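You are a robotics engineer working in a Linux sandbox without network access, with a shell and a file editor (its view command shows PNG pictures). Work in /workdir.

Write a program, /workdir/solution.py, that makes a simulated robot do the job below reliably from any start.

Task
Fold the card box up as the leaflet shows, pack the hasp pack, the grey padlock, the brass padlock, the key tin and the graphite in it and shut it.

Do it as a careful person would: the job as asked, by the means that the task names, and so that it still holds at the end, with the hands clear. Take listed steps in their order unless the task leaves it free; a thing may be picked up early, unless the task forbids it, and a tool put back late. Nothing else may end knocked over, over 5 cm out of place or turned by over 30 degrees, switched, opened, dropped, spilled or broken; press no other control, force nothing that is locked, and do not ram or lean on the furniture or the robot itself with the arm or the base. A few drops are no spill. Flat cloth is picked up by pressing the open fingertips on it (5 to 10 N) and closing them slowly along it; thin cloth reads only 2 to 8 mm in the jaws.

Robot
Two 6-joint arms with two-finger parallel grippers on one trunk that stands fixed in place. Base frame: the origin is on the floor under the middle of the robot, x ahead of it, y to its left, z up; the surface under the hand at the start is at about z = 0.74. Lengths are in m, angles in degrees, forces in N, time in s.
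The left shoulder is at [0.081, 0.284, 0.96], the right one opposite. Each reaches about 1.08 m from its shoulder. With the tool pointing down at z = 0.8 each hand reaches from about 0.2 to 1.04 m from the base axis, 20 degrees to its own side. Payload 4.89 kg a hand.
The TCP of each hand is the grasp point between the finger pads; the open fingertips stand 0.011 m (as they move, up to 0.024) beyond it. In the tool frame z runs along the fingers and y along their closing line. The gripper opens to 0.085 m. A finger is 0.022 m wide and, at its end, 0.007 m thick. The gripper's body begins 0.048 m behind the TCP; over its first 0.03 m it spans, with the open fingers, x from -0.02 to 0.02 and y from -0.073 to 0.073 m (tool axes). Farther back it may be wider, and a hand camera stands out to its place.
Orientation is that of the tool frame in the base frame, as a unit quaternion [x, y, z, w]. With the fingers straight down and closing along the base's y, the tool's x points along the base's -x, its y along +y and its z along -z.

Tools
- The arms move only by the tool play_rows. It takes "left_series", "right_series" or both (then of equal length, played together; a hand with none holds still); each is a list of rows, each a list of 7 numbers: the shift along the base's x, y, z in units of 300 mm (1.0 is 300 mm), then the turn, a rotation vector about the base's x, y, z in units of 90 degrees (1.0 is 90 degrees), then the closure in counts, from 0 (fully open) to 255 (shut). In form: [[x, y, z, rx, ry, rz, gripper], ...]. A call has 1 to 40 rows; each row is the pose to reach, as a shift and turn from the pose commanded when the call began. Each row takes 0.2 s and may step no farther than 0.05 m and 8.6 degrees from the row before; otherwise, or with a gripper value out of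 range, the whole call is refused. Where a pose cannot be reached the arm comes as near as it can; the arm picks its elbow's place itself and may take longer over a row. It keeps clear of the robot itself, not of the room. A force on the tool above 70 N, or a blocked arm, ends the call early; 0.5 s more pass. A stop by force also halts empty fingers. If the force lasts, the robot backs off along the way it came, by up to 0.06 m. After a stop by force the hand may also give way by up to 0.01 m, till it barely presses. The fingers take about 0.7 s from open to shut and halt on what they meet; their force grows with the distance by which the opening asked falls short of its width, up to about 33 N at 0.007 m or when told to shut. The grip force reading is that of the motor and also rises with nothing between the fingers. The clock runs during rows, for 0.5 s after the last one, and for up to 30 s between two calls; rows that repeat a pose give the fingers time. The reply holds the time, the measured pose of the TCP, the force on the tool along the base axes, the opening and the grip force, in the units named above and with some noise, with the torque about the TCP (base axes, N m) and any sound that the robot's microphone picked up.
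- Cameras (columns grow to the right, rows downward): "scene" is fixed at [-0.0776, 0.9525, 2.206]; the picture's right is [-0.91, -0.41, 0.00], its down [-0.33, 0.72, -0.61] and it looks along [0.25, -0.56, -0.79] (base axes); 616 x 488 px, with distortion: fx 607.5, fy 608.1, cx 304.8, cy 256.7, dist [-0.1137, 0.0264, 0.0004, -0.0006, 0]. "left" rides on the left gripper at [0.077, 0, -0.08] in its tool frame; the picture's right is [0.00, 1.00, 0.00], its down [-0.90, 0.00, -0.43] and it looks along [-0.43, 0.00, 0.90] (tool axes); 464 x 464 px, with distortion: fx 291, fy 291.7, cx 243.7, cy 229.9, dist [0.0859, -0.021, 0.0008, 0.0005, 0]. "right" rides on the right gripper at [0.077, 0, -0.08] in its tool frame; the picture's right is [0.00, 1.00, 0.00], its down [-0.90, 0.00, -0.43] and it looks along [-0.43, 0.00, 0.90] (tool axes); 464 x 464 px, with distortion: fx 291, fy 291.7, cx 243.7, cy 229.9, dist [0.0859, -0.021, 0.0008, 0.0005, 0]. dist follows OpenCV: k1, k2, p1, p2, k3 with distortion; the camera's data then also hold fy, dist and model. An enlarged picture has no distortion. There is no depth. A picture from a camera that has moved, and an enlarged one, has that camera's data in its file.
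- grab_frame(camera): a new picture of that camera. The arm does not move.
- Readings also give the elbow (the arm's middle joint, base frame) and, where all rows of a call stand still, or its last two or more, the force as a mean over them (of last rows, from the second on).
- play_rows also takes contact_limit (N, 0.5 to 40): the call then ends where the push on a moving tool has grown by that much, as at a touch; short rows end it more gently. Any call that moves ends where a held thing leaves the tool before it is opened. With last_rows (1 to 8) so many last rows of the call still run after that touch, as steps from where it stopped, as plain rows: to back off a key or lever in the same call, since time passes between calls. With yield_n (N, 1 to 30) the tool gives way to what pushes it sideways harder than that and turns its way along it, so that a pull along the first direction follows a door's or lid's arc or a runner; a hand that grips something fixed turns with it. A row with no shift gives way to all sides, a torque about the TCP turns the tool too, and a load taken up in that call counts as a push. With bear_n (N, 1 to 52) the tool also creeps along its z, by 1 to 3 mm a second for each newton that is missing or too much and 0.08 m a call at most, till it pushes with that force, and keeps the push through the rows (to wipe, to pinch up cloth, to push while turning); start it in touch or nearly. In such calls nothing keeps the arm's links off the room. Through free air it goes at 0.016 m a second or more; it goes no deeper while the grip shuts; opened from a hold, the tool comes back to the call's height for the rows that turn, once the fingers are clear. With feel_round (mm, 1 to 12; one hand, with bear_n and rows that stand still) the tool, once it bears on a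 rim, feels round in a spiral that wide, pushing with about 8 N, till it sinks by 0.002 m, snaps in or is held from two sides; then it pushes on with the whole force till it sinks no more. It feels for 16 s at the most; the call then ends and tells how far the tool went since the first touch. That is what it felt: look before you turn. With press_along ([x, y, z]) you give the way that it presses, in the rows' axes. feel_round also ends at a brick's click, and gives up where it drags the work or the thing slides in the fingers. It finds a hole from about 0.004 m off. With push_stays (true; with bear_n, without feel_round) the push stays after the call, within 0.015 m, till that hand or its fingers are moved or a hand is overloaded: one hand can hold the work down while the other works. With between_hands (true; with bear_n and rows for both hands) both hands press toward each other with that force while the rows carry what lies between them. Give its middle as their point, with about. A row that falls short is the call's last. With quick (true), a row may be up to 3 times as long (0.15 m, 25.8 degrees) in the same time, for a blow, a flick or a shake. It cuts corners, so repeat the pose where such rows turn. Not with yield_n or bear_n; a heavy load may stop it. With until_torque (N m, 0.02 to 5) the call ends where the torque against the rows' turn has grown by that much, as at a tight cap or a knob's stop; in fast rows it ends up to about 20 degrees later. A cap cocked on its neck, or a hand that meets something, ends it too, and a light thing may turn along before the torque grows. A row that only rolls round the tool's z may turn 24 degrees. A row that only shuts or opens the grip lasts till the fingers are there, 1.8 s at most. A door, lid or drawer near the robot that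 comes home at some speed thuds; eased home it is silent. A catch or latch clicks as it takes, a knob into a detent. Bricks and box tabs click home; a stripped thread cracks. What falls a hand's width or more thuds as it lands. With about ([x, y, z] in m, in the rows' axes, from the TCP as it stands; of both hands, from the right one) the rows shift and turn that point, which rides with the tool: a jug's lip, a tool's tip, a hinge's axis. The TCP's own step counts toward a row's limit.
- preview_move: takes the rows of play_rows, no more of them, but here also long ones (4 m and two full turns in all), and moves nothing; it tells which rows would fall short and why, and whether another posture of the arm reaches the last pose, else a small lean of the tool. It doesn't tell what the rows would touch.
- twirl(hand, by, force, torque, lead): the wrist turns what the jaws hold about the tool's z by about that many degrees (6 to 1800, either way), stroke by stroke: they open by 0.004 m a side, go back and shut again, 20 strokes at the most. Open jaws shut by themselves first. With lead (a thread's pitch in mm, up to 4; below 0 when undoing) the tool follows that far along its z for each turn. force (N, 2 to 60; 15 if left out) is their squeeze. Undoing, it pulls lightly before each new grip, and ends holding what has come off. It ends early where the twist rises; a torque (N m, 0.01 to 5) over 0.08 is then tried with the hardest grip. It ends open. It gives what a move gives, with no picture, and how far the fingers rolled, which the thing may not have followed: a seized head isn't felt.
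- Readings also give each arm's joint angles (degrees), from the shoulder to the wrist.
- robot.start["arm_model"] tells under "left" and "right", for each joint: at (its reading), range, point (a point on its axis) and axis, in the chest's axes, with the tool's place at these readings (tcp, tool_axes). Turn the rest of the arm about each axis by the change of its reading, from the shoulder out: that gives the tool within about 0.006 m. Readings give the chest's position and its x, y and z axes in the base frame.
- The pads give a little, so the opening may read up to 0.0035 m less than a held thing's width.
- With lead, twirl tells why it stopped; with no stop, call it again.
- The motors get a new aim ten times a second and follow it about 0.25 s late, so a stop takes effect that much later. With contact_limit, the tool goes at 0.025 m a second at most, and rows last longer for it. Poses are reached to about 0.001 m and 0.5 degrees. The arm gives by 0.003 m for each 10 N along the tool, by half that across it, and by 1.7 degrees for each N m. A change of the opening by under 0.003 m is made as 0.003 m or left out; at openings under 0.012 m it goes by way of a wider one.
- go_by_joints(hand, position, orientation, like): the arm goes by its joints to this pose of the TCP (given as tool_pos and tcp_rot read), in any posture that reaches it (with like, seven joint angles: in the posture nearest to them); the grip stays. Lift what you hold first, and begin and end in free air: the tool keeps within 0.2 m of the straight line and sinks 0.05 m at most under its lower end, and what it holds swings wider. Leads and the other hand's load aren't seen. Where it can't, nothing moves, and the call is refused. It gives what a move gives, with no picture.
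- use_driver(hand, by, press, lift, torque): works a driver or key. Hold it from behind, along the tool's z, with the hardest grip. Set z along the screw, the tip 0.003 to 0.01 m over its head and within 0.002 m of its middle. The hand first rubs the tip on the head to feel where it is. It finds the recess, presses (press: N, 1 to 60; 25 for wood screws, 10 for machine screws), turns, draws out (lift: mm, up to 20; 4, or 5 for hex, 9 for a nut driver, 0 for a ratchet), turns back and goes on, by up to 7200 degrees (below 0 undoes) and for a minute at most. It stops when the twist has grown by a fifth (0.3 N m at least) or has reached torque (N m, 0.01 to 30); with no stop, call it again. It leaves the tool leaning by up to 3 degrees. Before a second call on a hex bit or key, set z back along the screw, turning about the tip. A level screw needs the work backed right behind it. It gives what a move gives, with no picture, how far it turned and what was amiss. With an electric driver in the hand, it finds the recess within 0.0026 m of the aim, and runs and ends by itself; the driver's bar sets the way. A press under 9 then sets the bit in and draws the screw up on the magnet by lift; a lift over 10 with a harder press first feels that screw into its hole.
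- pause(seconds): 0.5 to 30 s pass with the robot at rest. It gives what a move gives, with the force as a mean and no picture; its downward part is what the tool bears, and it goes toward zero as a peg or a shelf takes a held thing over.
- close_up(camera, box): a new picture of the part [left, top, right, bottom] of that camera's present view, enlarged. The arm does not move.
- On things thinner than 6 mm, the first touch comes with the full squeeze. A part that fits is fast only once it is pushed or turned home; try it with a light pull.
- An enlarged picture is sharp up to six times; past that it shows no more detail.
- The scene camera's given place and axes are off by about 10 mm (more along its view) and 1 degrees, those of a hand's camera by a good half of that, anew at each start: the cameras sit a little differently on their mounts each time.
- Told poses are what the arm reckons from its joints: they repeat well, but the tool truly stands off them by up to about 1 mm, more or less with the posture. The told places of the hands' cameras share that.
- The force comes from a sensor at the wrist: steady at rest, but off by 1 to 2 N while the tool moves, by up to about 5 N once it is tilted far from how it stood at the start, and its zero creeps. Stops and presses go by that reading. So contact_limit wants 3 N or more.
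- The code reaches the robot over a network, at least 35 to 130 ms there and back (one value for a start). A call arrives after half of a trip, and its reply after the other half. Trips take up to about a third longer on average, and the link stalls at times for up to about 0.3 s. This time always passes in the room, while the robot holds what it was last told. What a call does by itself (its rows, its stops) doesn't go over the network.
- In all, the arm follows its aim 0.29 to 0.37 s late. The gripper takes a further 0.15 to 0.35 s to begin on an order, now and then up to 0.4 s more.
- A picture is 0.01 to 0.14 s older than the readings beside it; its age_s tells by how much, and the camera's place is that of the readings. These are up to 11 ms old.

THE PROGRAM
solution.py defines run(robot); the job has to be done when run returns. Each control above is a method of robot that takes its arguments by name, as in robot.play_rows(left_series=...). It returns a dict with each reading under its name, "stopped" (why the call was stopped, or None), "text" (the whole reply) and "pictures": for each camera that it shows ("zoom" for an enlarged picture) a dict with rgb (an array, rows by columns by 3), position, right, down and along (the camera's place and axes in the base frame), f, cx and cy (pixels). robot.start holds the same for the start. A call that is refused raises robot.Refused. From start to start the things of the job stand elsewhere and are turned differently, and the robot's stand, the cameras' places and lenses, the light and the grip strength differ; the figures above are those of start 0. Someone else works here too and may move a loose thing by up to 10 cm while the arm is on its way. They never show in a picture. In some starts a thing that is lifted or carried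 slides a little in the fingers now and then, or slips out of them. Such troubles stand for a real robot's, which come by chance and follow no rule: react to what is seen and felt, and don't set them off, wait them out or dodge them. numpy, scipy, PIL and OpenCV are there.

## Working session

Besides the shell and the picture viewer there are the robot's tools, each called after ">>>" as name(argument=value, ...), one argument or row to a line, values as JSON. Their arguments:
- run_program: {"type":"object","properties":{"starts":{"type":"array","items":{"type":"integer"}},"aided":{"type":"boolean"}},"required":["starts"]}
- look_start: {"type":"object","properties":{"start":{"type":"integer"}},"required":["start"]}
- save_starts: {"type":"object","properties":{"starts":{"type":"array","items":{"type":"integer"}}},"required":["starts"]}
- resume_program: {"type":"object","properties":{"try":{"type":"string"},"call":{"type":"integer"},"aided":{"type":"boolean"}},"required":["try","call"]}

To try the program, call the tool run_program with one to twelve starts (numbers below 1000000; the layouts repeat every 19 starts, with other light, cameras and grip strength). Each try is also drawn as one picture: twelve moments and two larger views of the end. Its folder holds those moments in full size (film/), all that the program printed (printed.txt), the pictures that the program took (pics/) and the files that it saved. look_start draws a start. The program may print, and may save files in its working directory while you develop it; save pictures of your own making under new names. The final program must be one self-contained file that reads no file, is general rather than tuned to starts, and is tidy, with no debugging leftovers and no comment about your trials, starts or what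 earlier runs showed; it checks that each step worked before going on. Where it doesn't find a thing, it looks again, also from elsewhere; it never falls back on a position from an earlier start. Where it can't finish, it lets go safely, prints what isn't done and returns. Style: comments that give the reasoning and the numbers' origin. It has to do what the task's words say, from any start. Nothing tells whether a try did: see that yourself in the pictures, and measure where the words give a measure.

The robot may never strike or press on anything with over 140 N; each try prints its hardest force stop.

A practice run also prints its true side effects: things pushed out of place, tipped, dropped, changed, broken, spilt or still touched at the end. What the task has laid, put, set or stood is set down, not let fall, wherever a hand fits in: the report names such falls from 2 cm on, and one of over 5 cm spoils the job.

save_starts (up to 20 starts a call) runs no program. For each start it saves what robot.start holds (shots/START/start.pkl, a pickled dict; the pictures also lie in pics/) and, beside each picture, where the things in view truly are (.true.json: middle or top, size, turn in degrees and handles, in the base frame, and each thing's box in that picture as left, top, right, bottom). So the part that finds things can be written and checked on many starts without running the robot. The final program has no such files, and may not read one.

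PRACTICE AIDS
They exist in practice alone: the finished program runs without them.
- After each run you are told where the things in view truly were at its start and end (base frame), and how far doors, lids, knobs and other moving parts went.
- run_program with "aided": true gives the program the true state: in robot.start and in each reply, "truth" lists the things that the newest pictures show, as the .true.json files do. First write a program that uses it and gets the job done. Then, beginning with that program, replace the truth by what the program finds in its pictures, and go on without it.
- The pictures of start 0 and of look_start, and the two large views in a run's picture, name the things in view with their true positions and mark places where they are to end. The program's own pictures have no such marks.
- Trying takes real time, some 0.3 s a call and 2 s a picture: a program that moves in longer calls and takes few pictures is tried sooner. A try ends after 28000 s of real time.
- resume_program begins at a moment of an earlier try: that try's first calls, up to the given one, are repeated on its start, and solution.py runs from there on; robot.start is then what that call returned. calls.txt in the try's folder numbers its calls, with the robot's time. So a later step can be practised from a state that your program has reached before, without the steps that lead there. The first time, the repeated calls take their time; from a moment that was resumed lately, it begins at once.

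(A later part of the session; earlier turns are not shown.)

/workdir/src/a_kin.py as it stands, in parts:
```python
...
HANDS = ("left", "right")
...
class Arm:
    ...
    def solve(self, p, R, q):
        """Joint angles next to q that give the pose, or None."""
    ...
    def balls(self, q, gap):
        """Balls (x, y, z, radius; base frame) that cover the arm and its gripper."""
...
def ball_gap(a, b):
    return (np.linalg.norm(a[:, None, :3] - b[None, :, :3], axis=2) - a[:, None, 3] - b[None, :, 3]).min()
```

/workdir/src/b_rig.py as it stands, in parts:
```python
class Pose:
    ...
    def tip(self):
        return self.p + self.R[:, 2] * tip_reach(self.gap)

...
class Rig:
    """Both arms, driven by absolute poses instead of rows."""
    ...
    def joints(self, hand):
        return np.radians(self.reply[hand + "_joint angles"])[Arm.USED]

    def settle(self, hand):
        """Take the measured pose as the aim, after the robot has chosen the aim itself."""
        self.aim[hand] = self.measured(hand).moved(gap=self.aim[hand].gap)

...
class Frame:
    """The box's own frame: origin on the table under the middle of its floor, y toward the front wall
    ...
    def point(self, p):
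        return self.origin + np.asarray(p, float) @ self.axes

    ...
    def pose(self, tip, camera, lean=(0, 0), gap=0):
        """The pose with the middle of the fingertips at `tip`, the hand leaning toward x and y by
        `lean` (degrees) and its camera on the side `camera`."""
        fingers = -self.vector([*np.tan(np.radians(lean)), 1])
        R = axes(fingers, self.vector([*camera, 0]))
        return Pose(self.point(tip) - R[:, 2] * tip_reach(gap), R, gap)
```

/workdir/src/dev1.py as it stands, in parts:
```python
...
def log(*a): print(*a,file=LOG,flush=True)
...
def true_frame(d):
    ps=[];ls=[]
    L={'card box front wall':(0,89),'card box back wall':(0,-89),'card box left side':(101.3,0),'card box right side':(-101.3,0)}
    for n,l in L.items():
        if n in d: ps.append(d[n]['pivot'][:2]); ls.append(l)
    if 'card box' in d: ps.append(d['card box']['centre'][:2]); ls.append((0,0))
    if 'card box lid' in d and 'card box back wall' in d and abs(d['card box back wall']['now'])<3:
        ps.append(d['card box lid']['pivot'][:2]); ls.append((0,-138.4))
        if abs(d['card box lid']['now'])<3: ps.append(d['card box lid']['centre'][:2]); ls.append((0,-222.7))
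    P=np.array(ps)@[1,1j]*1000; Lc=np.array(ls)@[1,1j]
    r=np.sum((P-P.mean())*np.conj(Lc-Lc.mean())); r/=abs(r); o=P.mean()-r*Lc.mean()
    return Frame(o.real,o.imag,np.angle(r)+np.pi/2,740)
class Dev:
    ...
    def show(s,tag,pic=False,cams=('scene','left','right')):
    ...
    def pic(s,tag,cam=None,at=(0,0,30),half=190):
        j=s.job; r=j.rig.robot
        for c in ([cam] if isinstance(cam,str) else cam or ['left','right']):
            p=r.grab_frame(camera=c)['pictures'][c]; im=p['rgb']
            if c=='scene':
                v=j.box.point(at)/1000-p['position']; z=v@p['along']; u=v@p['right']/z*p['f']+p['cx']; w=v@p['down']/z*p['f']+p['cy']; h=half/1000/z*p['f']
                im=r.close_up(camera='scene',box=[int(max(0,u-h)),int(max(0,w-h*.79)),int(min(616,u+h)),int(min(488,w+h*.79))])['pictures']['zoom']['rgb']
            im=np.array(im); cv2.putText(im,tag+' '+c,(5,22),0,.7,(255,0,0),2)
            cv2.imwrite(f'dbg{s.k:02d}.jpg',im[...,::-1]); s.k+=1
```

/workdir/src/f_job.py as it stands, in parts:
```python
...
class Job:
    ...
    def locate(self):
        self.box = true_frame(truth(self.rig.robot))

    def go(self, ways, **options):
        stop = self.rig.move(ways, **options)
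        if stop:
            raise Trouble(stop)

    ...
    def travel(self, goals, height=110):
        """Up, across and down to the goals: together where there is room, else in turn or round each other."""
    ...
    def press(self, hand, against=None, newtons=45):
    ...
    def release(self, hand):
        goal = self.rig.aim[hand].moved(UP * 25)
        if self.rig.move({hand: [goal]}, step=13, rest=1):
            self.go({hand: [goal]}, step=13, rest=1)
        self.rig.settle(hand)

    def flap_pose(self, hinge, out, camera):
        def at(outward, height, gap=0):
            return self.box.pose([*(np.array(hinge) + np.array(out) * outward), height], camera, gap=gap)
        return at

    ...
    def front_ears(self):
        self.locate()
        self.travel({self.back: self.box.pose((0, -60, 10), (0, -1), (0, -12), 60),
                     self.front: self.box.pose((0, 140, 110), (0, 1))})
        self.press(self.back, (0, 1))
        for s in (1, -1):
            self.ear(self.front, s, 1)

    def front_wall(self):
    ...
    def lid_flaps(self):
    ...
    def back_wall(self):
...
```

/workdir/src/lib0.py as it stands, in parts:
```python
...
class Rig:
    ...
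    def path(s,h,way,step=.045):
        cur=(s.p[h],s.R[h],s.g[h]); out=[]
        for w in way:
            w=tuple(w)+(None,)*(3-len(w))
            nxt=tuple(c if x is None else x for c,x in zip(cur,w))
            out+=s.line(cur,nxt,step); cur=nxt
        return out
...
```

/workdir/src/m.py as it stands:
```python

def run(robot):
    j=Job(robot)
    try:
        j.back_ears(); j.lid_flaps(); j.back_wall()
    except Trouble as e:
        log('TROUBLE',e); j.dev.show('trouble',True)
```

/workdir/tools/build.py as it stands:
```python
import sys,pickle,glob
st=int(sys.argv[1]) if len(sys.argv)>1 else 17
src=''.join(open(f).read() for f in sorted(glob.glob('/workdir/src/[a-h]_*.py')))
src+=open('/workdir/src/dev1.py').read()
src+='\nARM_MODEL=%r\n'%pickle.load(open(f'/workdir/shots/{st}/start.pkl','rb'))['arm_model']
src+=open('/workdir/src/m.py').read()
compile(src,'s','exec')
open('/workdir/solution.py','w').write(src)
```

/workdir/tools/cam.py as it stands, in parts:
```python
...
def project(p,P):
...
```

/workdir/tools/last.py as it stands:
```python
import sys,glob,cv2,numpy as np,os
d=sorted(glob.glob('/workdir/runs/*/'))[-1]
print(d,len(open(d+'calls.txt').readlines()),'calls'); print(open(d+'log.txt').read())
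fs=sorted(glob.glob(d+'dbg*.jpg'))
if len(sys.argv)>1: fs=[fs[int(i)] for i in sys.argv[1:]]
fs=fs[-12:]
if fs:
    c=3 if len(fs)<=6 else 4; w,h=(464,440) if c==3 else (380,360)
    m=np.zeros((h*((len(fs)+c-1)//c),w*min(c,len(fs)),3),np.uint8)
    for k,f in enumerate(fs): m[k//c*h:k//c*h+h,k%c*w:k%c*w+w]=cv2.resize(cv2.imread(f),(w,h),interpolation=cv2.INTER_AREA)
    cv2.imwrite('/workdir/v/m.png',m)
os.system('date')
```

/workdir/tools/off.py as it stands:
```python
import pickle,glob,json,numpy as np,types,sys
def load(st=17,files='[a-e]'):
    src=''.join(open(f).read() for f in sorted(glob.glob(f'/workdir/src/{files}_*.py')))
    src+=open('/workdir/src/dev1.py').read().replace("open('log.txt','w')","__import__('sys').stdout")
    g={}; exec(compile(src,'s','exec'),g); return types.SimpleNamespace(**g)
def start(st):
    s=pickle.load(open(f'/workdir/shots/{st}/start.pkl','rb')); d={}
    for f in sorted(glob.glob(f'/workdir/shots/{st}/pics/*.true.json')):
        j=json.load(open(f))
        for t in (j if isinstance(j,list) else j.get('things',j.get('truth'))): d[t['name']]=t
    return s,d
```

```bash
cd /workdir && python3 tools/last.py
```

```text
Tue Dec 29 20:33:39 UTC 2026
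/workdir/runs/027_start17/ 187 calls
   hold [-4.4  1.9  0. ] [-4.6  1.3 44.2]
[175s] ear peak FL [-4.7  2.9 45.1] FR [-0.7 -0.2 -0.9] at[ 0.3 -0.5  1. ] tilt0 lbe=156 iw=86 ls=90 fw=89 wt=94 lfe=90 rfe=90 rs=90 
[178s] ear FL [-4.2  3.1 44.9] FR [-0.   0.6 -0.6] at[ 0.3 -0.5  1. ] tilt0 lbe=83 
[187s] ear peak FL [-4.4  1.  44.4] FR [-5.4 -3.3 -0.2] at[ 0.3 -0.5  1. ] tilt0 rbe=156 rs=92 
[190s] ear FL [-3.5 -0.3 43.9] FR [ 0.   0.7 -0.9] at[ 1.2 -0.3  1. ] tilt0 rbe=83 
   hold [-5.3  5.1  0. ] [-6.7  1.8 45.1]
   table -1.0 [-0.   1.   0.9]
   push 16.6 33 [17.   0.8 -0.6] edge 38.6
[211s] pried FL [-5.9  1.3 44.5] FR [ 8.4 -0.8  9.8] at[ 0.  -0.1  2. ] tilt0 llw=73 
[214s] off FL [-6.9  1.4 45.4] FR [ 0.2  0.3 -0.4] at[ 0.  -0.1  2. ] tilt0 llw=35 
[228s] peak FL [-6.7  1.2 45. ] FR [ 2.8 -0.8  2.8] at[ 0.  -0.1  2. ] tilt0 llw=157 
[231s] wing FL [-6.7  1.2 45.1] FR [ 0.2  0.8 -1. ] at[ 0.  -0.1  2. ] tilt0 llw=94 
   hold [-7.2  1.9  0. ] [-2.4 -2.3 43.4]
TROUBLE no free way was found for the arms
[235s] trouble FL [-2.4 -2.3 43.4] FR [ 0.3  1.1 -1. ] at[ 0.  -0.1  2. ] tilt0  
```

View /workdir/v/m.png

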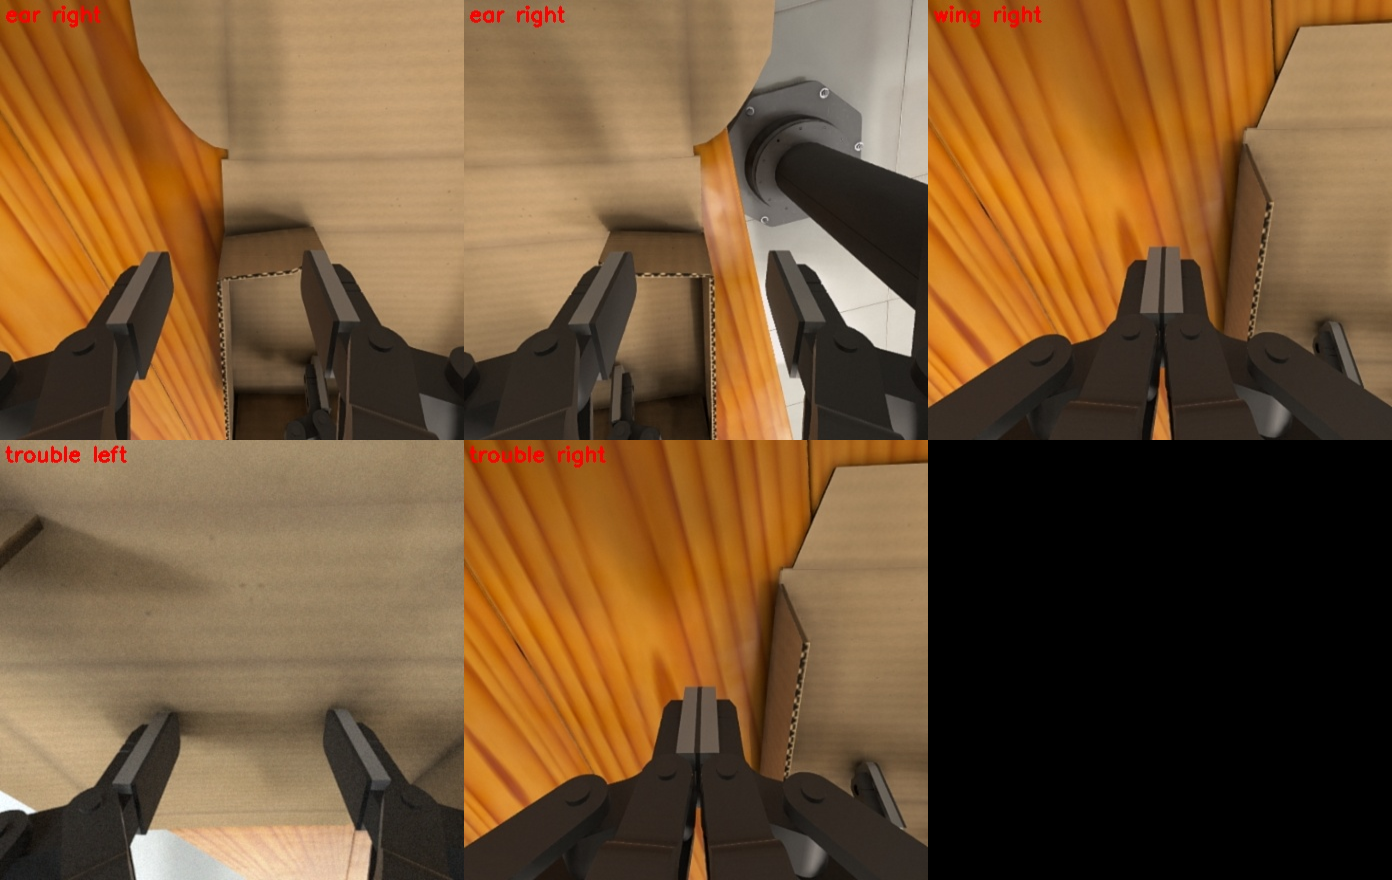

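```bash
cd /workdir && cat tools/cam.py && cat > tools/lay.py <<'E'
import sys; sys.path.insert(0,'/workdir/tools')
from off import *
import cv2
from cam import *
S=load()
half=[(0,193),(96,193),(98,140),(101,140),(101,90),(104,145),(140,145),(148,128),(151,86),(151,-86),(148,-122),(140,-142),(104,-142),(98,-140),(103,-150),(138.5,-190),(138.5,-285),(97.5,-300),(92,-307),(80,-348),(0,-348)]
out=np.array(half+[(-x,y) for x,y in half[::-1]],float)
W=np.zeros((4*330,5*380,3),np.uint8)
for st in range(19):
    s,d=start(st); B=S.true_frame(d)
    p=s['pictures']['scene']
    # ortho: x 0.0..1.1 up, y +0.63..-0.63
    k=300.; xs=1.1-np.arange(330)/k; ys=0.55-np.arange(380)/k
    X,Y=np.meshgrid(xs,ys,indexing='ij'); P=np.stack([X,Y,np.full_like(X,.74)],-1)
    uv=project(p,P.reshape(-1,3)).reshape(330,380,2).astype(np.float32)
    im=cv2.remap(np.array(p['rgb']),uv[...,0],uv[...,1],cv2.INTER_LINEAR)[...,::-1].copy()
    px=lambda q:np.round(np.stack([(0.55-q[...,1])*k,(1.1-q[...,0])*k],-1)).astype(np.int32)
    cv2.polylines(im,[px(np.array([B.point([*o,0]) for o in out])/1000)],True,(255,0,0),1)
    for n in ('box leaflet','shed set board'):
        t=d[n]; a=np.radians(t['yaw']); R=np.array([[np.cos(a),np.sin(a)],[-np.sin(a),np.cos(a)]])
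        c=np.array([[1,1],[1,-1],[-1,-1],[-1,1]])*np.array(t['size'][:2])/2@R+t['centre'][:2]
        cv2.polylines(im,[px(c)],True,(0,0,255),1)
    for y in (.42,-.42): cv2.circle(im,tuple(int(v) for v in px(np.array([.06,y]))),int(.27*k),(0,255,255),1)
    cv2.putText(im,str(st),(3,20),0,.7,(255,255,255),2)
    W[st//5*330:st//5*330+330,st%5*380:st%5*380+380]=im
    print(st,B.origin[:2].round(),round(np.degrees(B.heading)-90),'leaf',d['box leaflet']['centre'][:2],d['box leaflet']['yaw'],'board',d['shed set board']['centre'][:2],d['shed set board']['yaw'], [n for n in d if not n.startswith('card box') and n not in('box leaflet','shed set board','hasp pack','grey padlock','brass padlock','key tin','graphite')])
cv2.imwrite('/workdir/v/lay.png',W)
E
python3 tools/lay.py
```

```text
import numpy as np, cv2
def project(p,P):
    d=P-np.asarray(p['position'])
    x=d@np.asarray(p['right']);y=d@np.asarray(p['down']);z=d@np.asarray(p['along'])
    z=np.where(z>1e-4,z,np.nan)
    x=x/z;y=y/z
    if p.get('dist') is not None:
        k1,k2,p1,p2,k3=p['dist'];r2=x*x+y*y;s=1+k1*r2+k2*r2*r2+k3*r2**3
        x,y=x*s+2*p1*x*y+p2*(r2+2*x*x),y*s+p1*(r2+2*y*y)+2*p2*x*y
        x=np.where(r2<1.6,x,np.nan)
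    return np.stack([x*p['f']+p['cx'],y*p.get('fy',p['f'])+p['cy']],-1)
def ortho(pics,o,u,v,W,H):
    g=np.stack(np.meshgrid(np.arange(W),np.arange(H)),-1).astype(np.float32)
    P=o+g[...,:1]*u+g[...,1:]*v
    out=np.zeros((H,W,3),np.uint8)
    for p in pics:
        uv=np.nan_to_num(project(p,P),nan=-10).astype(np.float32)
        h,w=p['rgb'].shape[:2]
        ok=(uv[...,0]>=0)&(uv[...,1]>=0)&(uv[...,0]<=w-1)&(uv[...,1]<=h-1)
        im=cv2.remap(p['rgb'],uv[...,0],uv[...,1],cv2.INTER_LINEAR)
        out[ok]=im[ok]
    return out
0 [ 438. -195.] -11 leaf [0.705, -0.211] -95.0 board [0.395, 0.273] 28.0 []
1 [ 457. -227.] -4 leaf [0.779, -0.274] -92.0 board [0.572, 0.138] -113.0 []
2 [ 448. -110.] 29 leaf [0.803, -0.197] -86.0 board [0.604, 0.215] -151.0 []
3 [ 444. -171.] 23 leaf [0.797, -0.158] -93.0 board [0.644, 0.27] 124.0 []
4 [ 460. -265.] 10 leaf [0.789, -0.33] -90.0 board [0.616, 0.134] -131.0 []
5 [ 560. -276.] -30 leaf [0.912, -0.3] -76.0 board [0.57, 0.171] -99.0 []
6 [ 466. -265.] -39 leaf [0.801, -0.149] -94.0 board [0.473, 0.131] 29.0 []
7 [ 455. -202.] -5 leaf [0.805, -0.199] -78.0 board [0.612, 0.268] -44.0 []
8 [ 492. -162.] -1 leaf [0.919, -0.169] -108.0 board [0.559, 0.162] 105.0 []
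9 [ 504. -152.] -17 leaf [0.786, -0.199] -89.0 board [0.507, 0.182] -117.0 []Traceback (most recent call last):
  File "/workdir/tools/lay.py", line 20, in <module>
    t=d[n]; a=np.radians(t['yaw']); R=np.array([[np.cos(a),np.sin(a)],[-np.sin(a),np.cos(a)]])
      ~^^^
KeyError: 'shed set board'
```

View /workdir/v/lay.png

```text
The path /workdir/v/lay.png does not exist. Please provide a valid path.
```

```bash
cd /workdir && sed -i "s/        t=d\[n\]; a=/        if n not in d: d[n]=dict(centre=[0,0,0],yaw=0,size=[0,0,0])\n        t=d[n]; a=/" tools/lay.py && python3 tools/lay.py | tail -9
```

```text
10 [ 431. -202.] -6 leaf [0.763, -0.225] -103.0 board [0, 0] 0 []
11 [ 440. -231.] -30 leaf [0.753, -0.13] -82.0 board [0, 0] 0 []
12 [ 408. -210.] -22 leaf [0.769, -0.163] -92.0 board [0.517, 0.182] -180.0 []
13 [ 466. -139.] 25 leaf [0.797, -0.067] -79.0 board [0.424, 0.221] -3.0 []
14 [ 425. -210.] 173 leaf [0.721, -0.2] -87.0 board [0.593, 0.273] 83.0 []
15 [ 482. -174.] 13 leaf [0.834, -0.323] -90.0 board [0.633, 0.135] -105.0 []
16 [ 388. -232.] -5 leaf [0.742, -0.242] -94.0 board [0.591, 0.159] -81.0 []
17 [ 435. -168.] -14 leaf [0.832, -0.185] -89.0 board [0.556, 0.207] -45.0 []
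18 [ 520. -228.] -24 leaf [0.865, -0.249] -102.0 board [0.628, 0.149] 123.0 []
```

View /workdir/v/lay.png

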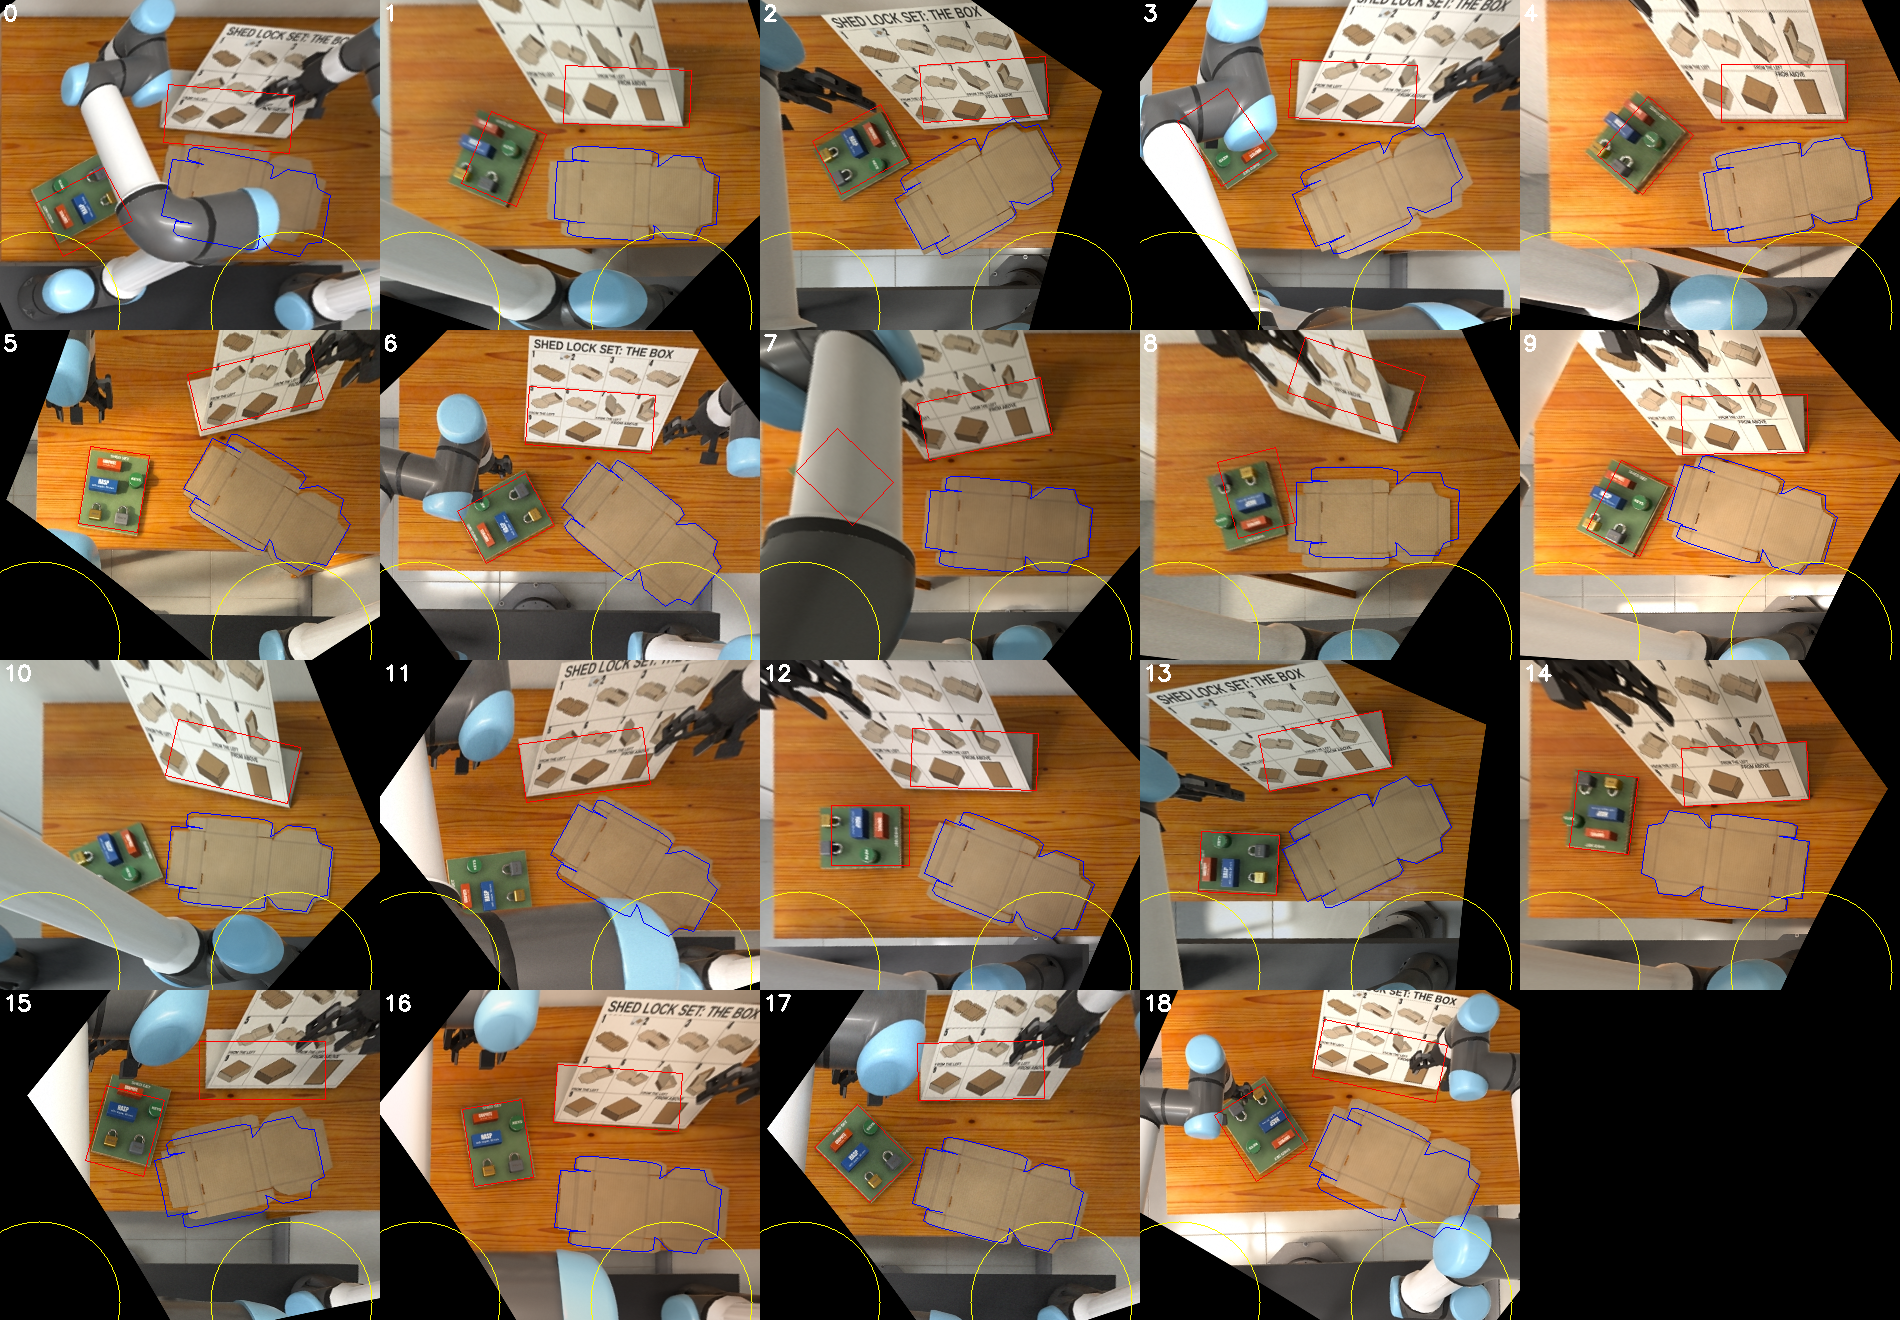

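```bash
cd /workdir && grep -n "" runs/027_start17/calls.txt | sed -n 165,187p | cut -c1-100 && python3 - <<'E'
s=open('src/f_job.py').read()
s=s.replace('''    def flap_pose(self''','''    def shift(self, hand, goal):
        def hold(box, z):
            return box.pose((0, -30, z), (0, 1), (0, 0), 70)
        self.travel({hand: hold(self.box, 10)})
        self.go({hand: [hold(self.box, 1.5)]}, step=4)
        self.go({hand: [hold(self.box, 1.5)]}, rest=2, bear_n=10)
        self.rig.settle(hand)
        z = self.rig.aim[hand].tip[2] - self.box.origin[2]
        self.go({hand: [hold(goal, z)]}, step=15, rest=1, bear_n=10)
        self.dev.show('shifted')
        self.rig.settle(hand)
        self.release(hand)
        self.locate()
        log('   now', self.box.origin, np.degrees(self.box.heading), 'goal', goal.origin, np.degrees(goal.heading))

    def flap_pose(self''')
s=s.replace('''        for s in (1, -1):
            self.press(self.front, (s, 0))
''','''        for s in (-1,):
            self.press(self.front, (s, 0))
''')
open('src/f_job.py','w').write(s)
open('src/m.py','w').write('''
def run(robot):
    j=Job(robot)
    try:
        j.release(j.front)
        j.travel({j.back: j.box.pose((60,-300,110),(0,-1))})
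        j.shift(j.front, Frame(520,-190,np.pi/2,740))
        j.lid_flaps(); j.back_wall()
    except Trouble as e:
        log('TROUBLE',e); j.dev.show('trouble',True)
''')
E
python3 tools/build.py 17
```

```text
165:165 211.2 s play_rows
166:166 211.4 s grab_frame
167:167 213.7 s play_rows
168:168 213.8 s grab_frame
169:169 217.7 s play_rows
170:170 228.3 s pause
171:171 228.4 s grab_frame
172:172 231.3 s play_rows
173:173 231.4 s grab_frame
174:174 231.6 s grab_frame
175:175 231.7 s grab_frame
176:176 231.8 s grab_frame
177:177 232.9 s play_rows
178:178 234.2 s play_rows
179:179 235.3 s play_rows
180:180 235.4 s grab_frame
181:181 235.5 s grab_frame
182:182 235.6 s grab_frame
183:183 235.7 s grab_frame
184:184 235.8 s grab_frame
185:185 235.9 s grab_frame
186:186 236.0 s grab_frame
187:187 236.1 s grab_frame
```

>>> resume_program(
  try="027_start17",
  call=172,
  aided=true,
)

```text
start 17: the program ran to its end; ended at 255 s after 32 calls; force stops 0; side effects: kit box lid is still touched; picture: runs/028_start17/film.png
truly, at the start (base frame, m): card box middle [0.435, -0.168, 0.741], turned 166.0 degrees; hasp pack middle [0.537, 0.242, 0.76], turned -45.0 degrees; card box inside top [0.434, -0.17, 0.743], turned 166.0 degrees; grey padlock middle [0.533, 0.126, 0.76], turned -45.0 degrees; brass padlock middle [0.469, 0.186, 0.759], turned -45.0 degrees; key tin middle [0.634, 0.193, 0.76], turned -45.0 degrees; graphite middle [0.592, 0.286, 0.76], turned -45.0 degrees; box leaflet middle [0.832, -0.185, 0.873], turned -89.0 degrees; card box left front ear middle [0.585, -0.088, 0.741], turned to -0.0 degrees (shut 90.0, open 0.0); card box left side middle [0.557, -0.199, 0.741], turned to 0.0 degrees (shut 90.0, open 0.0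); card box left back ear middle [0.529, -0.309, 0.741], turned to 0.0 degrees (shut 90.0, open 0.0); shed set board middle [0.556, 0.207, 0.745], turned -45.0 degrees; card box front wall middle [0.463, -0.058, 0.741], turned to -0.0 degrees (shut 90.0, open 0.0); card box wall top middle [0.469, -0.031, 0.741], turned to -0.0 degrees (shut 90.0, open 0.0); card box inner wall middle [0.476, -0.004, 0.741], turned to -0.0 degrees (shut 90.0, open 0.0); card box back wall middle [0.407, -0.279, 0.741], turned to -0.0 degrees (shut 90.0, open 0.0)
truly, at the end (base frame, m): card box middle [0.505, -0.19, 0.742], turned 169.0 degrees; hasp pack middle [0.537, 0.242, 0.76], turned -45.0 degrees; grey padlock middle [0.533, 0.126, 0.76], turned -45.0 degrees; brass padlock middle [0.469, 0.186, 0.759], turned -45.0 degrees; key tin middle [0.634, 0.193, 0.76], turned -45.0 degrees; graphite middle [0.592, 0.286, 0.76], turned -45.0 degrees; card box lid middle [0.463, -0.408, 0.741], turned to 0.1 degrees (shut 90.0, open 0.0); card box back wall middle [0.484, -0.302, 0.741], turned to -0.1 degrees (shut 90.0, open 0.0); card box right back ear middle [0.416, -0.264, 0.765], turned to 83.2 degrees (shut 90.0, open 0.0); card box left back ear middle [0.561, -0.292, 0.766], turned to 82.8 degrees (shut 90.0, open 0.0); card box left lid wing middle [0.556, -0.43, 0.76], turned to 93.7 degrees (shut 90.0, open 0.0); card box right lid wing middle [0.348, -0.389, 0.742], turned to 0.2 degrees (shut 90.0, open 0.0); card box lid flap middle [0.443, -0.511, 0.742], turned to 0.0 degrees (shut 90.0, open 0.0); card box right side middle [0.406, -0.171, 0.766], turned to 91.6 degrees (shut 90.0, open 0.0); card box left side middle [0.605, -0.21, 0.766], turned to 89.8 degrees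 (shut 90.0, open 0.0); card box wall top middle [0.522, -0.106, 0.79], turned to 93.4 degrees (shut 90.0, open 0.0)
truly, parts that move: card box left front ear turns from 90 (shut) to 0 (open) degrees: -0 at the start, -0 to 89.6 on the way, 89.6 at the end; card box left side turns from 90 (shut) to 0 (open) degrees: 0 at the start, 0 to 89.8 on the way, 89.8 at the end; card box left back ear turns from 90 (shut) to 0 (open) degrees: 0 at the start, 0 to 82.9 on the way, 82.8 at the end; card box front wall turns from 90 (shut) to 0 (open) degrees: -0 at the start, -0 to 89.4 on the way, 89.4 at the end; card box wall top turns from 90 (shut) to 0 (open) degrees: -0 at the start, -0 to 93.5 on the way, 93.4 at the end; card box inner wall turns from 90 (shut) to 0 (open) degrees: -0 at the start, -0 to 85.7 on the way, 85.7 at the end; card box back wall turns from 90 (shut) to 0 (open) degrees: -0 at the start, -0.1 to -0 on the way, -0.1 at the end; card box right front ear turns from 90 (shut) to 0 (open) degrees: 89.6 at the start, 89.6 to 89.6 on the way, 89.6 at the end
```

```bash
cd /workdir && python3 tools/last.py
```

```text
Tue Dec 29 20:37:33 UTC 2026
/workdir/runs/028_start17/ 204 calls
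[243s] shifted FL [-4.1  0.9  9.5] FR [ 0.5  0.5 -0.4] at[71.6 -8.8  1. ] tilt0 lbe=83 rbe=83 llw=94 ls=90 iw=86 
   now [ 505.4 -190.2  740. ] 78.96678314294138 goal [ 520. -190.  740.] 90.0
   hold [-5.   5.1  0. ] [-2.1  1.2 42.7]
TROUBLE no free way was found for the arms
[254s] trouble FL [-2.1  1.2 42.7] FR [ 0.4  0.7 -0.5] at[-0.4  0.1  2. ] tilt0 rs=92 wt=93 
```

View /workdir/v/m.png

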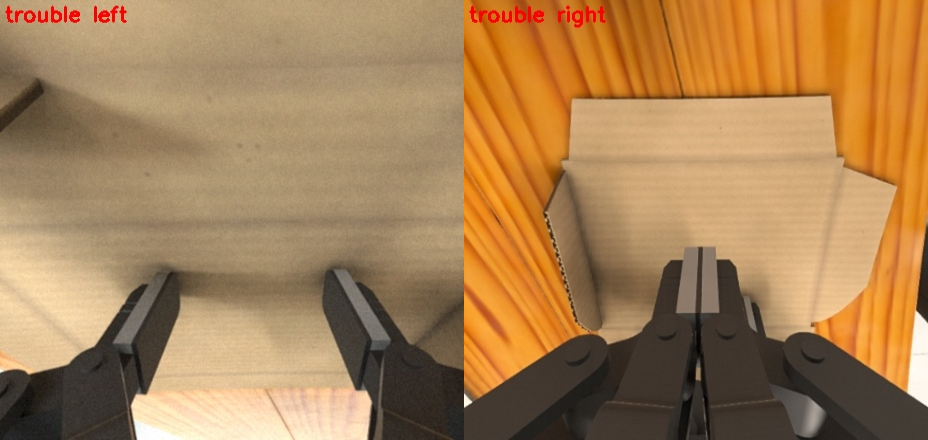

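```bash
cd /workdir && python3 - <<'E'
import sys; sys.path.insert(0,'tools')
from off import *
S=load()
s,d=start(17)
B=S.Frame(505.4,-190.2,np.radians(78.97),740)
rig=S.Rig(types.SimpleNamespace(start=s))
def q(h,P):
    r=rig.arms[h].solve(P.p,P.R,rig.joints(h)); return r
H=B.pose((0,-175,3),(0,1),(0,20),60); ql=q('left',H); print(np.degrees(ql))
for tip in ((-147,-262,0),(-147,-262,70),(-60,-262,20),(60,-300,110)):
    P=B.pose(tip,(0,-1)); qr=q('right',P); print(tip,P.p,np.degrees(qr),S.ball_gap(rig.arms['left'].balls(ql,60),rig.arms['right'].balls(qr,0)))
E
```

```text
[ 48.9  60.8  60.1 133.5  74.3 -50.4]
(-147, -262, 0) [ 311.  -419.2  764.2] [ -32.1    1.5  163.6  165.    90.  -111.1] 82.73144288738608
(-147, -262, 70) [ 311.  -419.2  834.2] [ -32.1  -23.3  157.7  134.4   90.  -111.1] 92.64595513745053
(-60, -262, 20) [ 396.4 -435.9  784.2] [ -26.2    6.2  149.3  155.4   90.  -105.2] 26.582965477863382
(60, -300, 110) [ 506.9 -496.1  874.2] [ -26.9    6.1  126.7  132.8   90.  -105.9] 96.9454558358932
```

```bash
cd /workdir && python3 - <<'E'
s=open('src/f_job.py').read()
a=s.index('    def shift(self'); b=s.index('    def flap_pose(self')
s=s[:a]+'''    def shift(self, goal):
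        def hold(box, z):
            return {self.front: box.pose((0, 20, z), (0, 1), (0, 8)), self.back: box.pose((0, -230, z), (0, -1), (0, -8))}
        self.travel(hold(self.box, 10))
        self.go({h: [p] for h, p in hold(self.box, -1).items()}, step=4, rest=1)
        self.dev.show('pressed')
        count = int(max(np.linalg.norm(hold(goal, 0)[h].p - hold(self.box, 0)[h].p) for h in HANDS) / 12) + 1
        a, b = self.box, goal
        frames = [Frame(*(a.origin + (b.origin - a.origin) * t)[:2], a.heading + (b.heading - a.heading) * t, a.origin[2], a.mirrored)
                  for t in np.arange(1, count + 1) / count]
        self.go({h: [hold(f, -1)[h] for f in frames] for h in HANDS}, step=20, rest=1)
        self.dev.show('shifted')
        self.go({h: [p] for h, p in hold(goal, 20).items()}, step=12)
        self.locate()
        log('   now', self.box.origin, np.degrees(self.box.heading), 'goal', goal.origin, np.degrees(goal.heading))

'''+s[b:]
open('src/f_job.py','w').write(s)
m=open('src/m.py').read().replace("j.shift(j.front, Frame","j.shift(Frame").replace("        j.travel({j.back: j.box.pose((60,-300,110),(0,-1))})\n","")
open('src/m.py','w').write(m)
E
python3 tools/build.py 17
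```

```text
(no output)
```

>>> resume_program(
  try="027_start17",
  call=172,
  aided=true,
)

```text
start 17: the program ran to its end; ended at 240 s after 15 calls; force stops 1, the hardest at 84 N; side effects: kit box is still touched; kit box lid is still touched; picture: runs/029_start17/film.png
truly, at the start (base frame, m): card box middle [0.435, -0.168, 0.741], turned 166.0 degrees; hasp pack middle [0.537, 0.242, 0.76], turned -45.0 degrees; card box inside top [0.434, -0.17, 0.743], turned 166.0 degrees; grey padlock middle [0.533, 0.126, 0.76], turned -45.0 degrees; brass padlock middle [0.469, 0.186, 0.759], turned -45.0 degrees; key tin middle [0.634, 0.193, 0.76], turned -45.0 degrees; graphite middle [0.592, 0.286, 0.76], turned -45.0 degrees; box leaflet middle [0.832, -0.185, 0.873], turned -89.0 degrees; card box left front ear middle [0.585, -0.088, 0.741], turned to -0.0 degrees (shut 90.0, open 0.0); card box left side middle [0.557, -0.199, 0.741], turned to 0.0 degrees (shut 90.0, open 0.0); card box left back ear middle [0.529, -0.309, 0.741], turned to 0.0 degrees (shut 90.0, open 0.0); shed set board middle [0.556, 0.207, 0.745], turned -45.0 degrees; card box front wall middle [0.463, -0.058, 0.741], turned to -0.0 degrees (shut 90.0, open 0.0); card box wall top middle [0.469, -0.031, 0.741], turned to -0.0 degrees (shut 90.0, open 0.0); card box inner wall middle [0.476, -0.004, 0.741], turned to -0.0 degrees (shut 90.0, open 0.0); card box back wall middle [0.407, -0.279, 0.741], turned to -0.0 degrees (shut 90.0, open 0.0)
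truly, at the end (base frame, m): card box middle [0.453, -0.17, 0.741], turned 169.0 degrees; hasp pack middle [0.537, 0.242, 0.76], turned -45.0 degrees; card box inside top [0.453, -0.172, 0.743], turned 169.0 degrees; grey padlock middle [0.533, 0.126, 0.76], turned -45.0 degrees; brass padlock middle [0.469, 0.186, 0.759], turned -45.0 degrees; key tin middle [0.634, 0.193, 0.76], turned -45.0 degrees; graphite middle [0.592, 0.286, 0.76], turned -45.0 degrees; card box lid middle [0.41, -0.388, 0.741], turned to 0.0 degrees (shut 90.0, open 0.0); card box inner wall middle [0.469, -0.089, 0.766], turned to 85.7 degrees (shut 90.0, open 0.0); card box front wall middle [0.471, -0.082, 0.766], turned to 89.4 degrees (shut 90.0, open 0.0); card box wall top middle [0.47, -0.086, 0.79], turned to 93.4 degrees (shut 90.0, open 0.0); card box left lid wing middle [0.504, -0.41, 0.761], turned to 93.8 degrees (shut 90.0, open 0.0); card box lid flap middle [0.39, -0.49, 0.742], turned to 0.1 degrees (shut 90.0, open 0.0); card box right side middle [0.355, -0.15, 0.766], turned to 91.6 degrees (shut 90.0, open 0.0); card box left side middle [0.553, -0.19, 0.766], turned to 89.8 degrees (shut 90.0, open 0.0); card box back wall middle [0.431, -0.282, 0.741], turned to -0.0 degrees (shut 90.0, open 0.0)
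truly, parts that move: card box left front ear turns from 90 (shut) to 0 (open) degrees: -0 at the start, -0 to -0 on the way, -0 at the end; card box left side turns from 90 (shut) to 0 (open) degrees: 0 at the start, 0 to 89.8 on the way, 89.8 at the end; card box left back ear turns from 90 (shut) to 0 (open) degrees: 0 at the start, 0 to 82.9 on the way, 82.9 at the end; card box front wall turns from 90 (shut) to 0 (open) degrees: -0 at the start, -0 to 89.4 on the way, 89.4 at the end; card box wall top turns from 90 (shut) to 0 (open) degrees: -0 at the start, -0 to 93.5 on the way, 93.4 at the end; card box inner wall turns from 90 (shut) to 0 (open) degrees: -0 at the start, -0 to 85.7 on the way, 85.7 at the end; card box back wall turns from 90 (shut) to 0 (open) degrees: -0 at the start, -0.1 to -0 on the way, -0 at the end; card box lid turns from 90 (shut) to 0 (open) degrees: 0.1 at the start, 0 to 0.1 on the way, 0 at the end
```

```bash
cd /workdir && python3 tools/last.py
```

```text
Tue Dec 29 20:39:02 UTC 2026
/workdir/runs/029_start17/ 187 calls
[238s] pressed FL [-1.2  0.7 10.4] FR [-2.2  1.5 18. ] at[-0.2  0.9  1. ] tilt0 llw=94 rbe=83 lbe=83 iw=86 fw=89 wt=93 rs=92 ls=90 
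TROUBLE stopped in row 5 (right hand): the force on the tool passed its limit at 84 N (the readings are from after the stop); the commanded pose is now the measured one
[240s] trouble FL [-0.2 -0.1 -0.2] FR [0.  0.4 2.4] at[16.5 -0.5  1. ] tilt0  stopped in row 5 (right hand): the force on the tool passed its limit at 84 N (the reading
```

View /workdir/v/m.png

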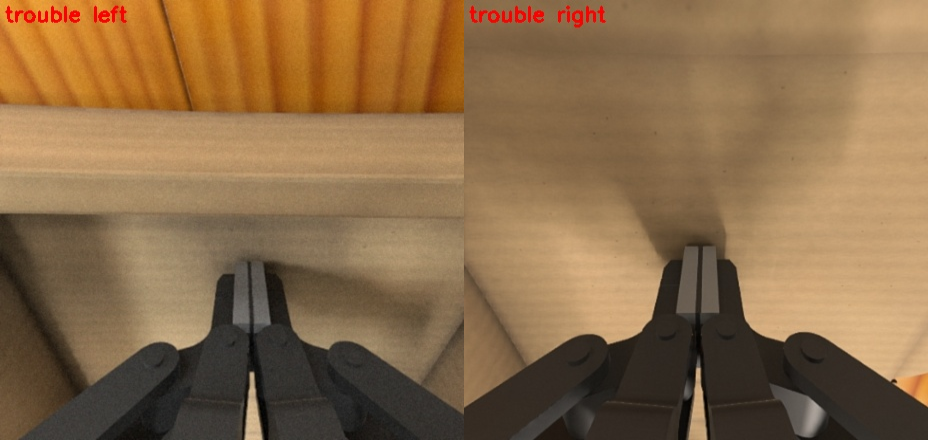

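```bash
cd /workdir && python3 - <<'E'
s=open('src/f_job.py').read()
a=s.index('    def shift(self'); b=s.index('    def flap_pose(self')
s=s[:a]+'''    def shift(self, goal):
        hand = self.front
        def hold(box, z, gap):
            return box.pose((0, 85.6, z), (-1, 0), gap=gap)
        self.travel({hand: hold(self.box, 25, 34)})
        self.go({hand: [hold(self.box, 25, 5)]}, rest=3)
        self.go({hand: [hold(self.box, 26, 5), hold(goal, 26, 5), hold(goal, 25, 5)]}, step=15, rest=1)
        self.dev.show('shifted')
        self.go({hand: [hold(goal, 25, 34)]}, rest=3)
        self.go({hand: [hold(goal, 75, 34)]}, step=25)
        self.locate()
        log('   now', self.box.origin, np.degrees(self.box.heading), 'goal', goal.origin, np.degrees(goal.heading))

'''+s[b:]
open('src/f_job.py','w').write(s)
m=open('src/m.py').read().replace("        j.shift(Frame(520,-190","        j.travel({j.back: j.box.pose((60,-300,110),(0,-1))})\n        j.shift(Frame(500,-170")
open('src/m.py','w').write(m)
E
python3 tools/build.py 17
```

```text
(no output)
```

>>> resume_program(
  try="027_start17",
  call=172,
  aided=true,
)

```text
start 17: the program ran to its end; ended at 263 s after 33 calls; force stops 1, the hardest at 119 N; side effects: kit box lid is still touched; picture: runs/030_start17/film.png
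truly, at the start (base frame, m): card box middle [0.435, -0.168, 0.741], turned 166.0 degrees; hasp pack middle [0.537, 0.242, 0.76], turned -45.0 degrees; card box inside top [0.434, -0.17, 0.743], turned 166.0 degrees; grey padlock middle [0.533, 0.126, 0.76], turned -45.0 degrees; brass padlock middle [0.469, 0.186, 0.759], turned -45.0 degrees; key tin middle [0.634, 0.193, 0.76], turned -45.0 degrees; graphite middle [0.592, 0.286, 0.76], turned -45.0 degrees; box leaflet middle [0.832, -0.185, 0.873], turned -89.0 degrees; card box left front ear middle [0.585, -0.088, 0.741], turned to -0.0 degrees (shut 90.0, open 0.0); card box left side middle [0.557, -0.199, 0.741], turned to 0.0 degrees (shut 90.0, open 0.0); card box left back ear middle [0.529, -0.309, 0.741], turned to 0.0 degrees (shut 90.0, open 0.0); shed set board middle [0.556, 0.207, 0.745], turned -45.0 degrees; card box front wall middle [0.463, -0.058, 0.741], turned to -0.0 degrees (shut 90.0, open 0.0); card box wall top middle [0.469, -0.031, 0.741], turned to -0.0 degrees (shut 90.0, open 0.0); card box inner wall middle [0.476, -0.004, 0.741], turned to -0.0 degrees (shut 90.0, open 0.0); card box back wall middle [0.407, -0.279, 0.741], turned to -0.0 degrees (shut 90.0, open 0.0)
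truly, at the end (base frame, m): card box middle [0.501, -0.172, 0.741], turned -180.0 degrees; hasp pack middle [0.537, 0.242, 0.76], turned -45.0 degrees; grey padlock middle [0.533, 0.126, 0.76], turned -45.0 degrees; brass padlock middle [0.469, 0.186, 0.759], turned -45.0 degrees; key tin middle [0.634, 0.193, 0.76], turned -45.0 degrees; graphite middle [0.592, 0.286, 0.76], turned -45.0 degrees; card box right lid wing middle [0.386, -0.398, 0.742], turned to 0.2 degrees (shut 90.0, open 0.0); card box lid middle [0.502, -0.394, 0.741], turned to 0.0 degrees (shut 90.0, open 0.0); card box back wall middle [0.501, -0.286, 0.741], turned to -0.0 degrees (shut 90.0, open 0.0); card box right back ear middle [0.428, -0.261, 0.765], turned to 83.3 degrees (shut 90.0, open 0.0); card box left back ear middle [0.576, -0.261, 0.766], turned to 82.8 degrees (shut 90.0, open 0.0); card box left lid wing middle [0.597, -0.397, 0.761], turned to 93.8 degrees (shut 90.0, open 0.0); card box lid flap middle [0.502, -0.498, 0.742], turned to 0.0 degrees (shut 90.0, open 0.0); card box right side middle [0.4, -0.172, 0.766], turned to 91.5 degrees (shut 90.0, open 0.0); card box left side middle [0.603, -0.172, 0.766], turned to 89.8 degrees (shut 90.0, open 0.0); card box wall top middle [0.501, -0.086, 0.79], turned to 91.8 degrees (shut 90.0, open 0.0)
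truly, parts that move: card box left front ear turns from 90 (shut) to 0 (open) degrees: -0 at the start, -0 to -0 on the way, -0 at the end; card box left side turns from 90 (shut) to 0 (open) degrees: 0 at the start, 0 to 89.8 on the way, 89.8 at the end; card box left back ear turns from 90 (shut) to 0 (open) degrees: 0 at the start, 0 to 82.9 on the way, 82.8 at the end; card box front wall turns from 90 (shut) to 0 (open) degrees: -0 at the start, -0 to 89.5 on the way, 89.4 at the end; card box wall top turns from 90 (shut) to 0 (open) degrees: -0 at the start, -0 to 93.5 on the way, 91.8 at the end; card box inner wall turns from 90 (shut) to 0 (open) degrees: -0 at the start, -0 to 87.4 on the way, 87.4 at the end; card box back wall turns from 90 (shut) to 0 (open) degrees: -0 at the start, -0.1 to 0.1 on the way, -0 at the end; card box lid turns from 90 (shut) to 0 (open) degrees: 0.1 at the start, 0 to 0.1 on the way, 0 at the end
```

```bash
cd /workdir && python3 tools/last.py
```

```text
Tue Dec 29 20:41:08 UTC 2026
/workdir/runs/030_start17/ 205 calls
[243s] shifted FL [-0.4 -0.1 -0.5] FR [ 0.6  0.9 -0.3] at[62.6  8.6  2. ] tilt0 rs=92 rbe=83 lbe=83 llw=94 wt=93 fw=90 iw=87 ls=90 
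   now [ 500.2 -170.8  740. ] 89.96578072589566 goal [ 500. -170.  740.] 90.0
   hold [-5.6  5.8  0. ] [-2.2  2.4 46. ]
TROUBLE stopped in row 5 (right hand): the force on the tool passed its limit at 119 N (the readings are from after the stop); the commanded pose is now the measured one
[262s] trouble FL [-3.5  4.   6.8] FR [ 5.5 -3.3  3.9] at[ 0.7 -1.2  1. ] tilt0 wt=92 stopped in row 5 (right hand): the force on the tool passed its limit at 119 N (the readin
```

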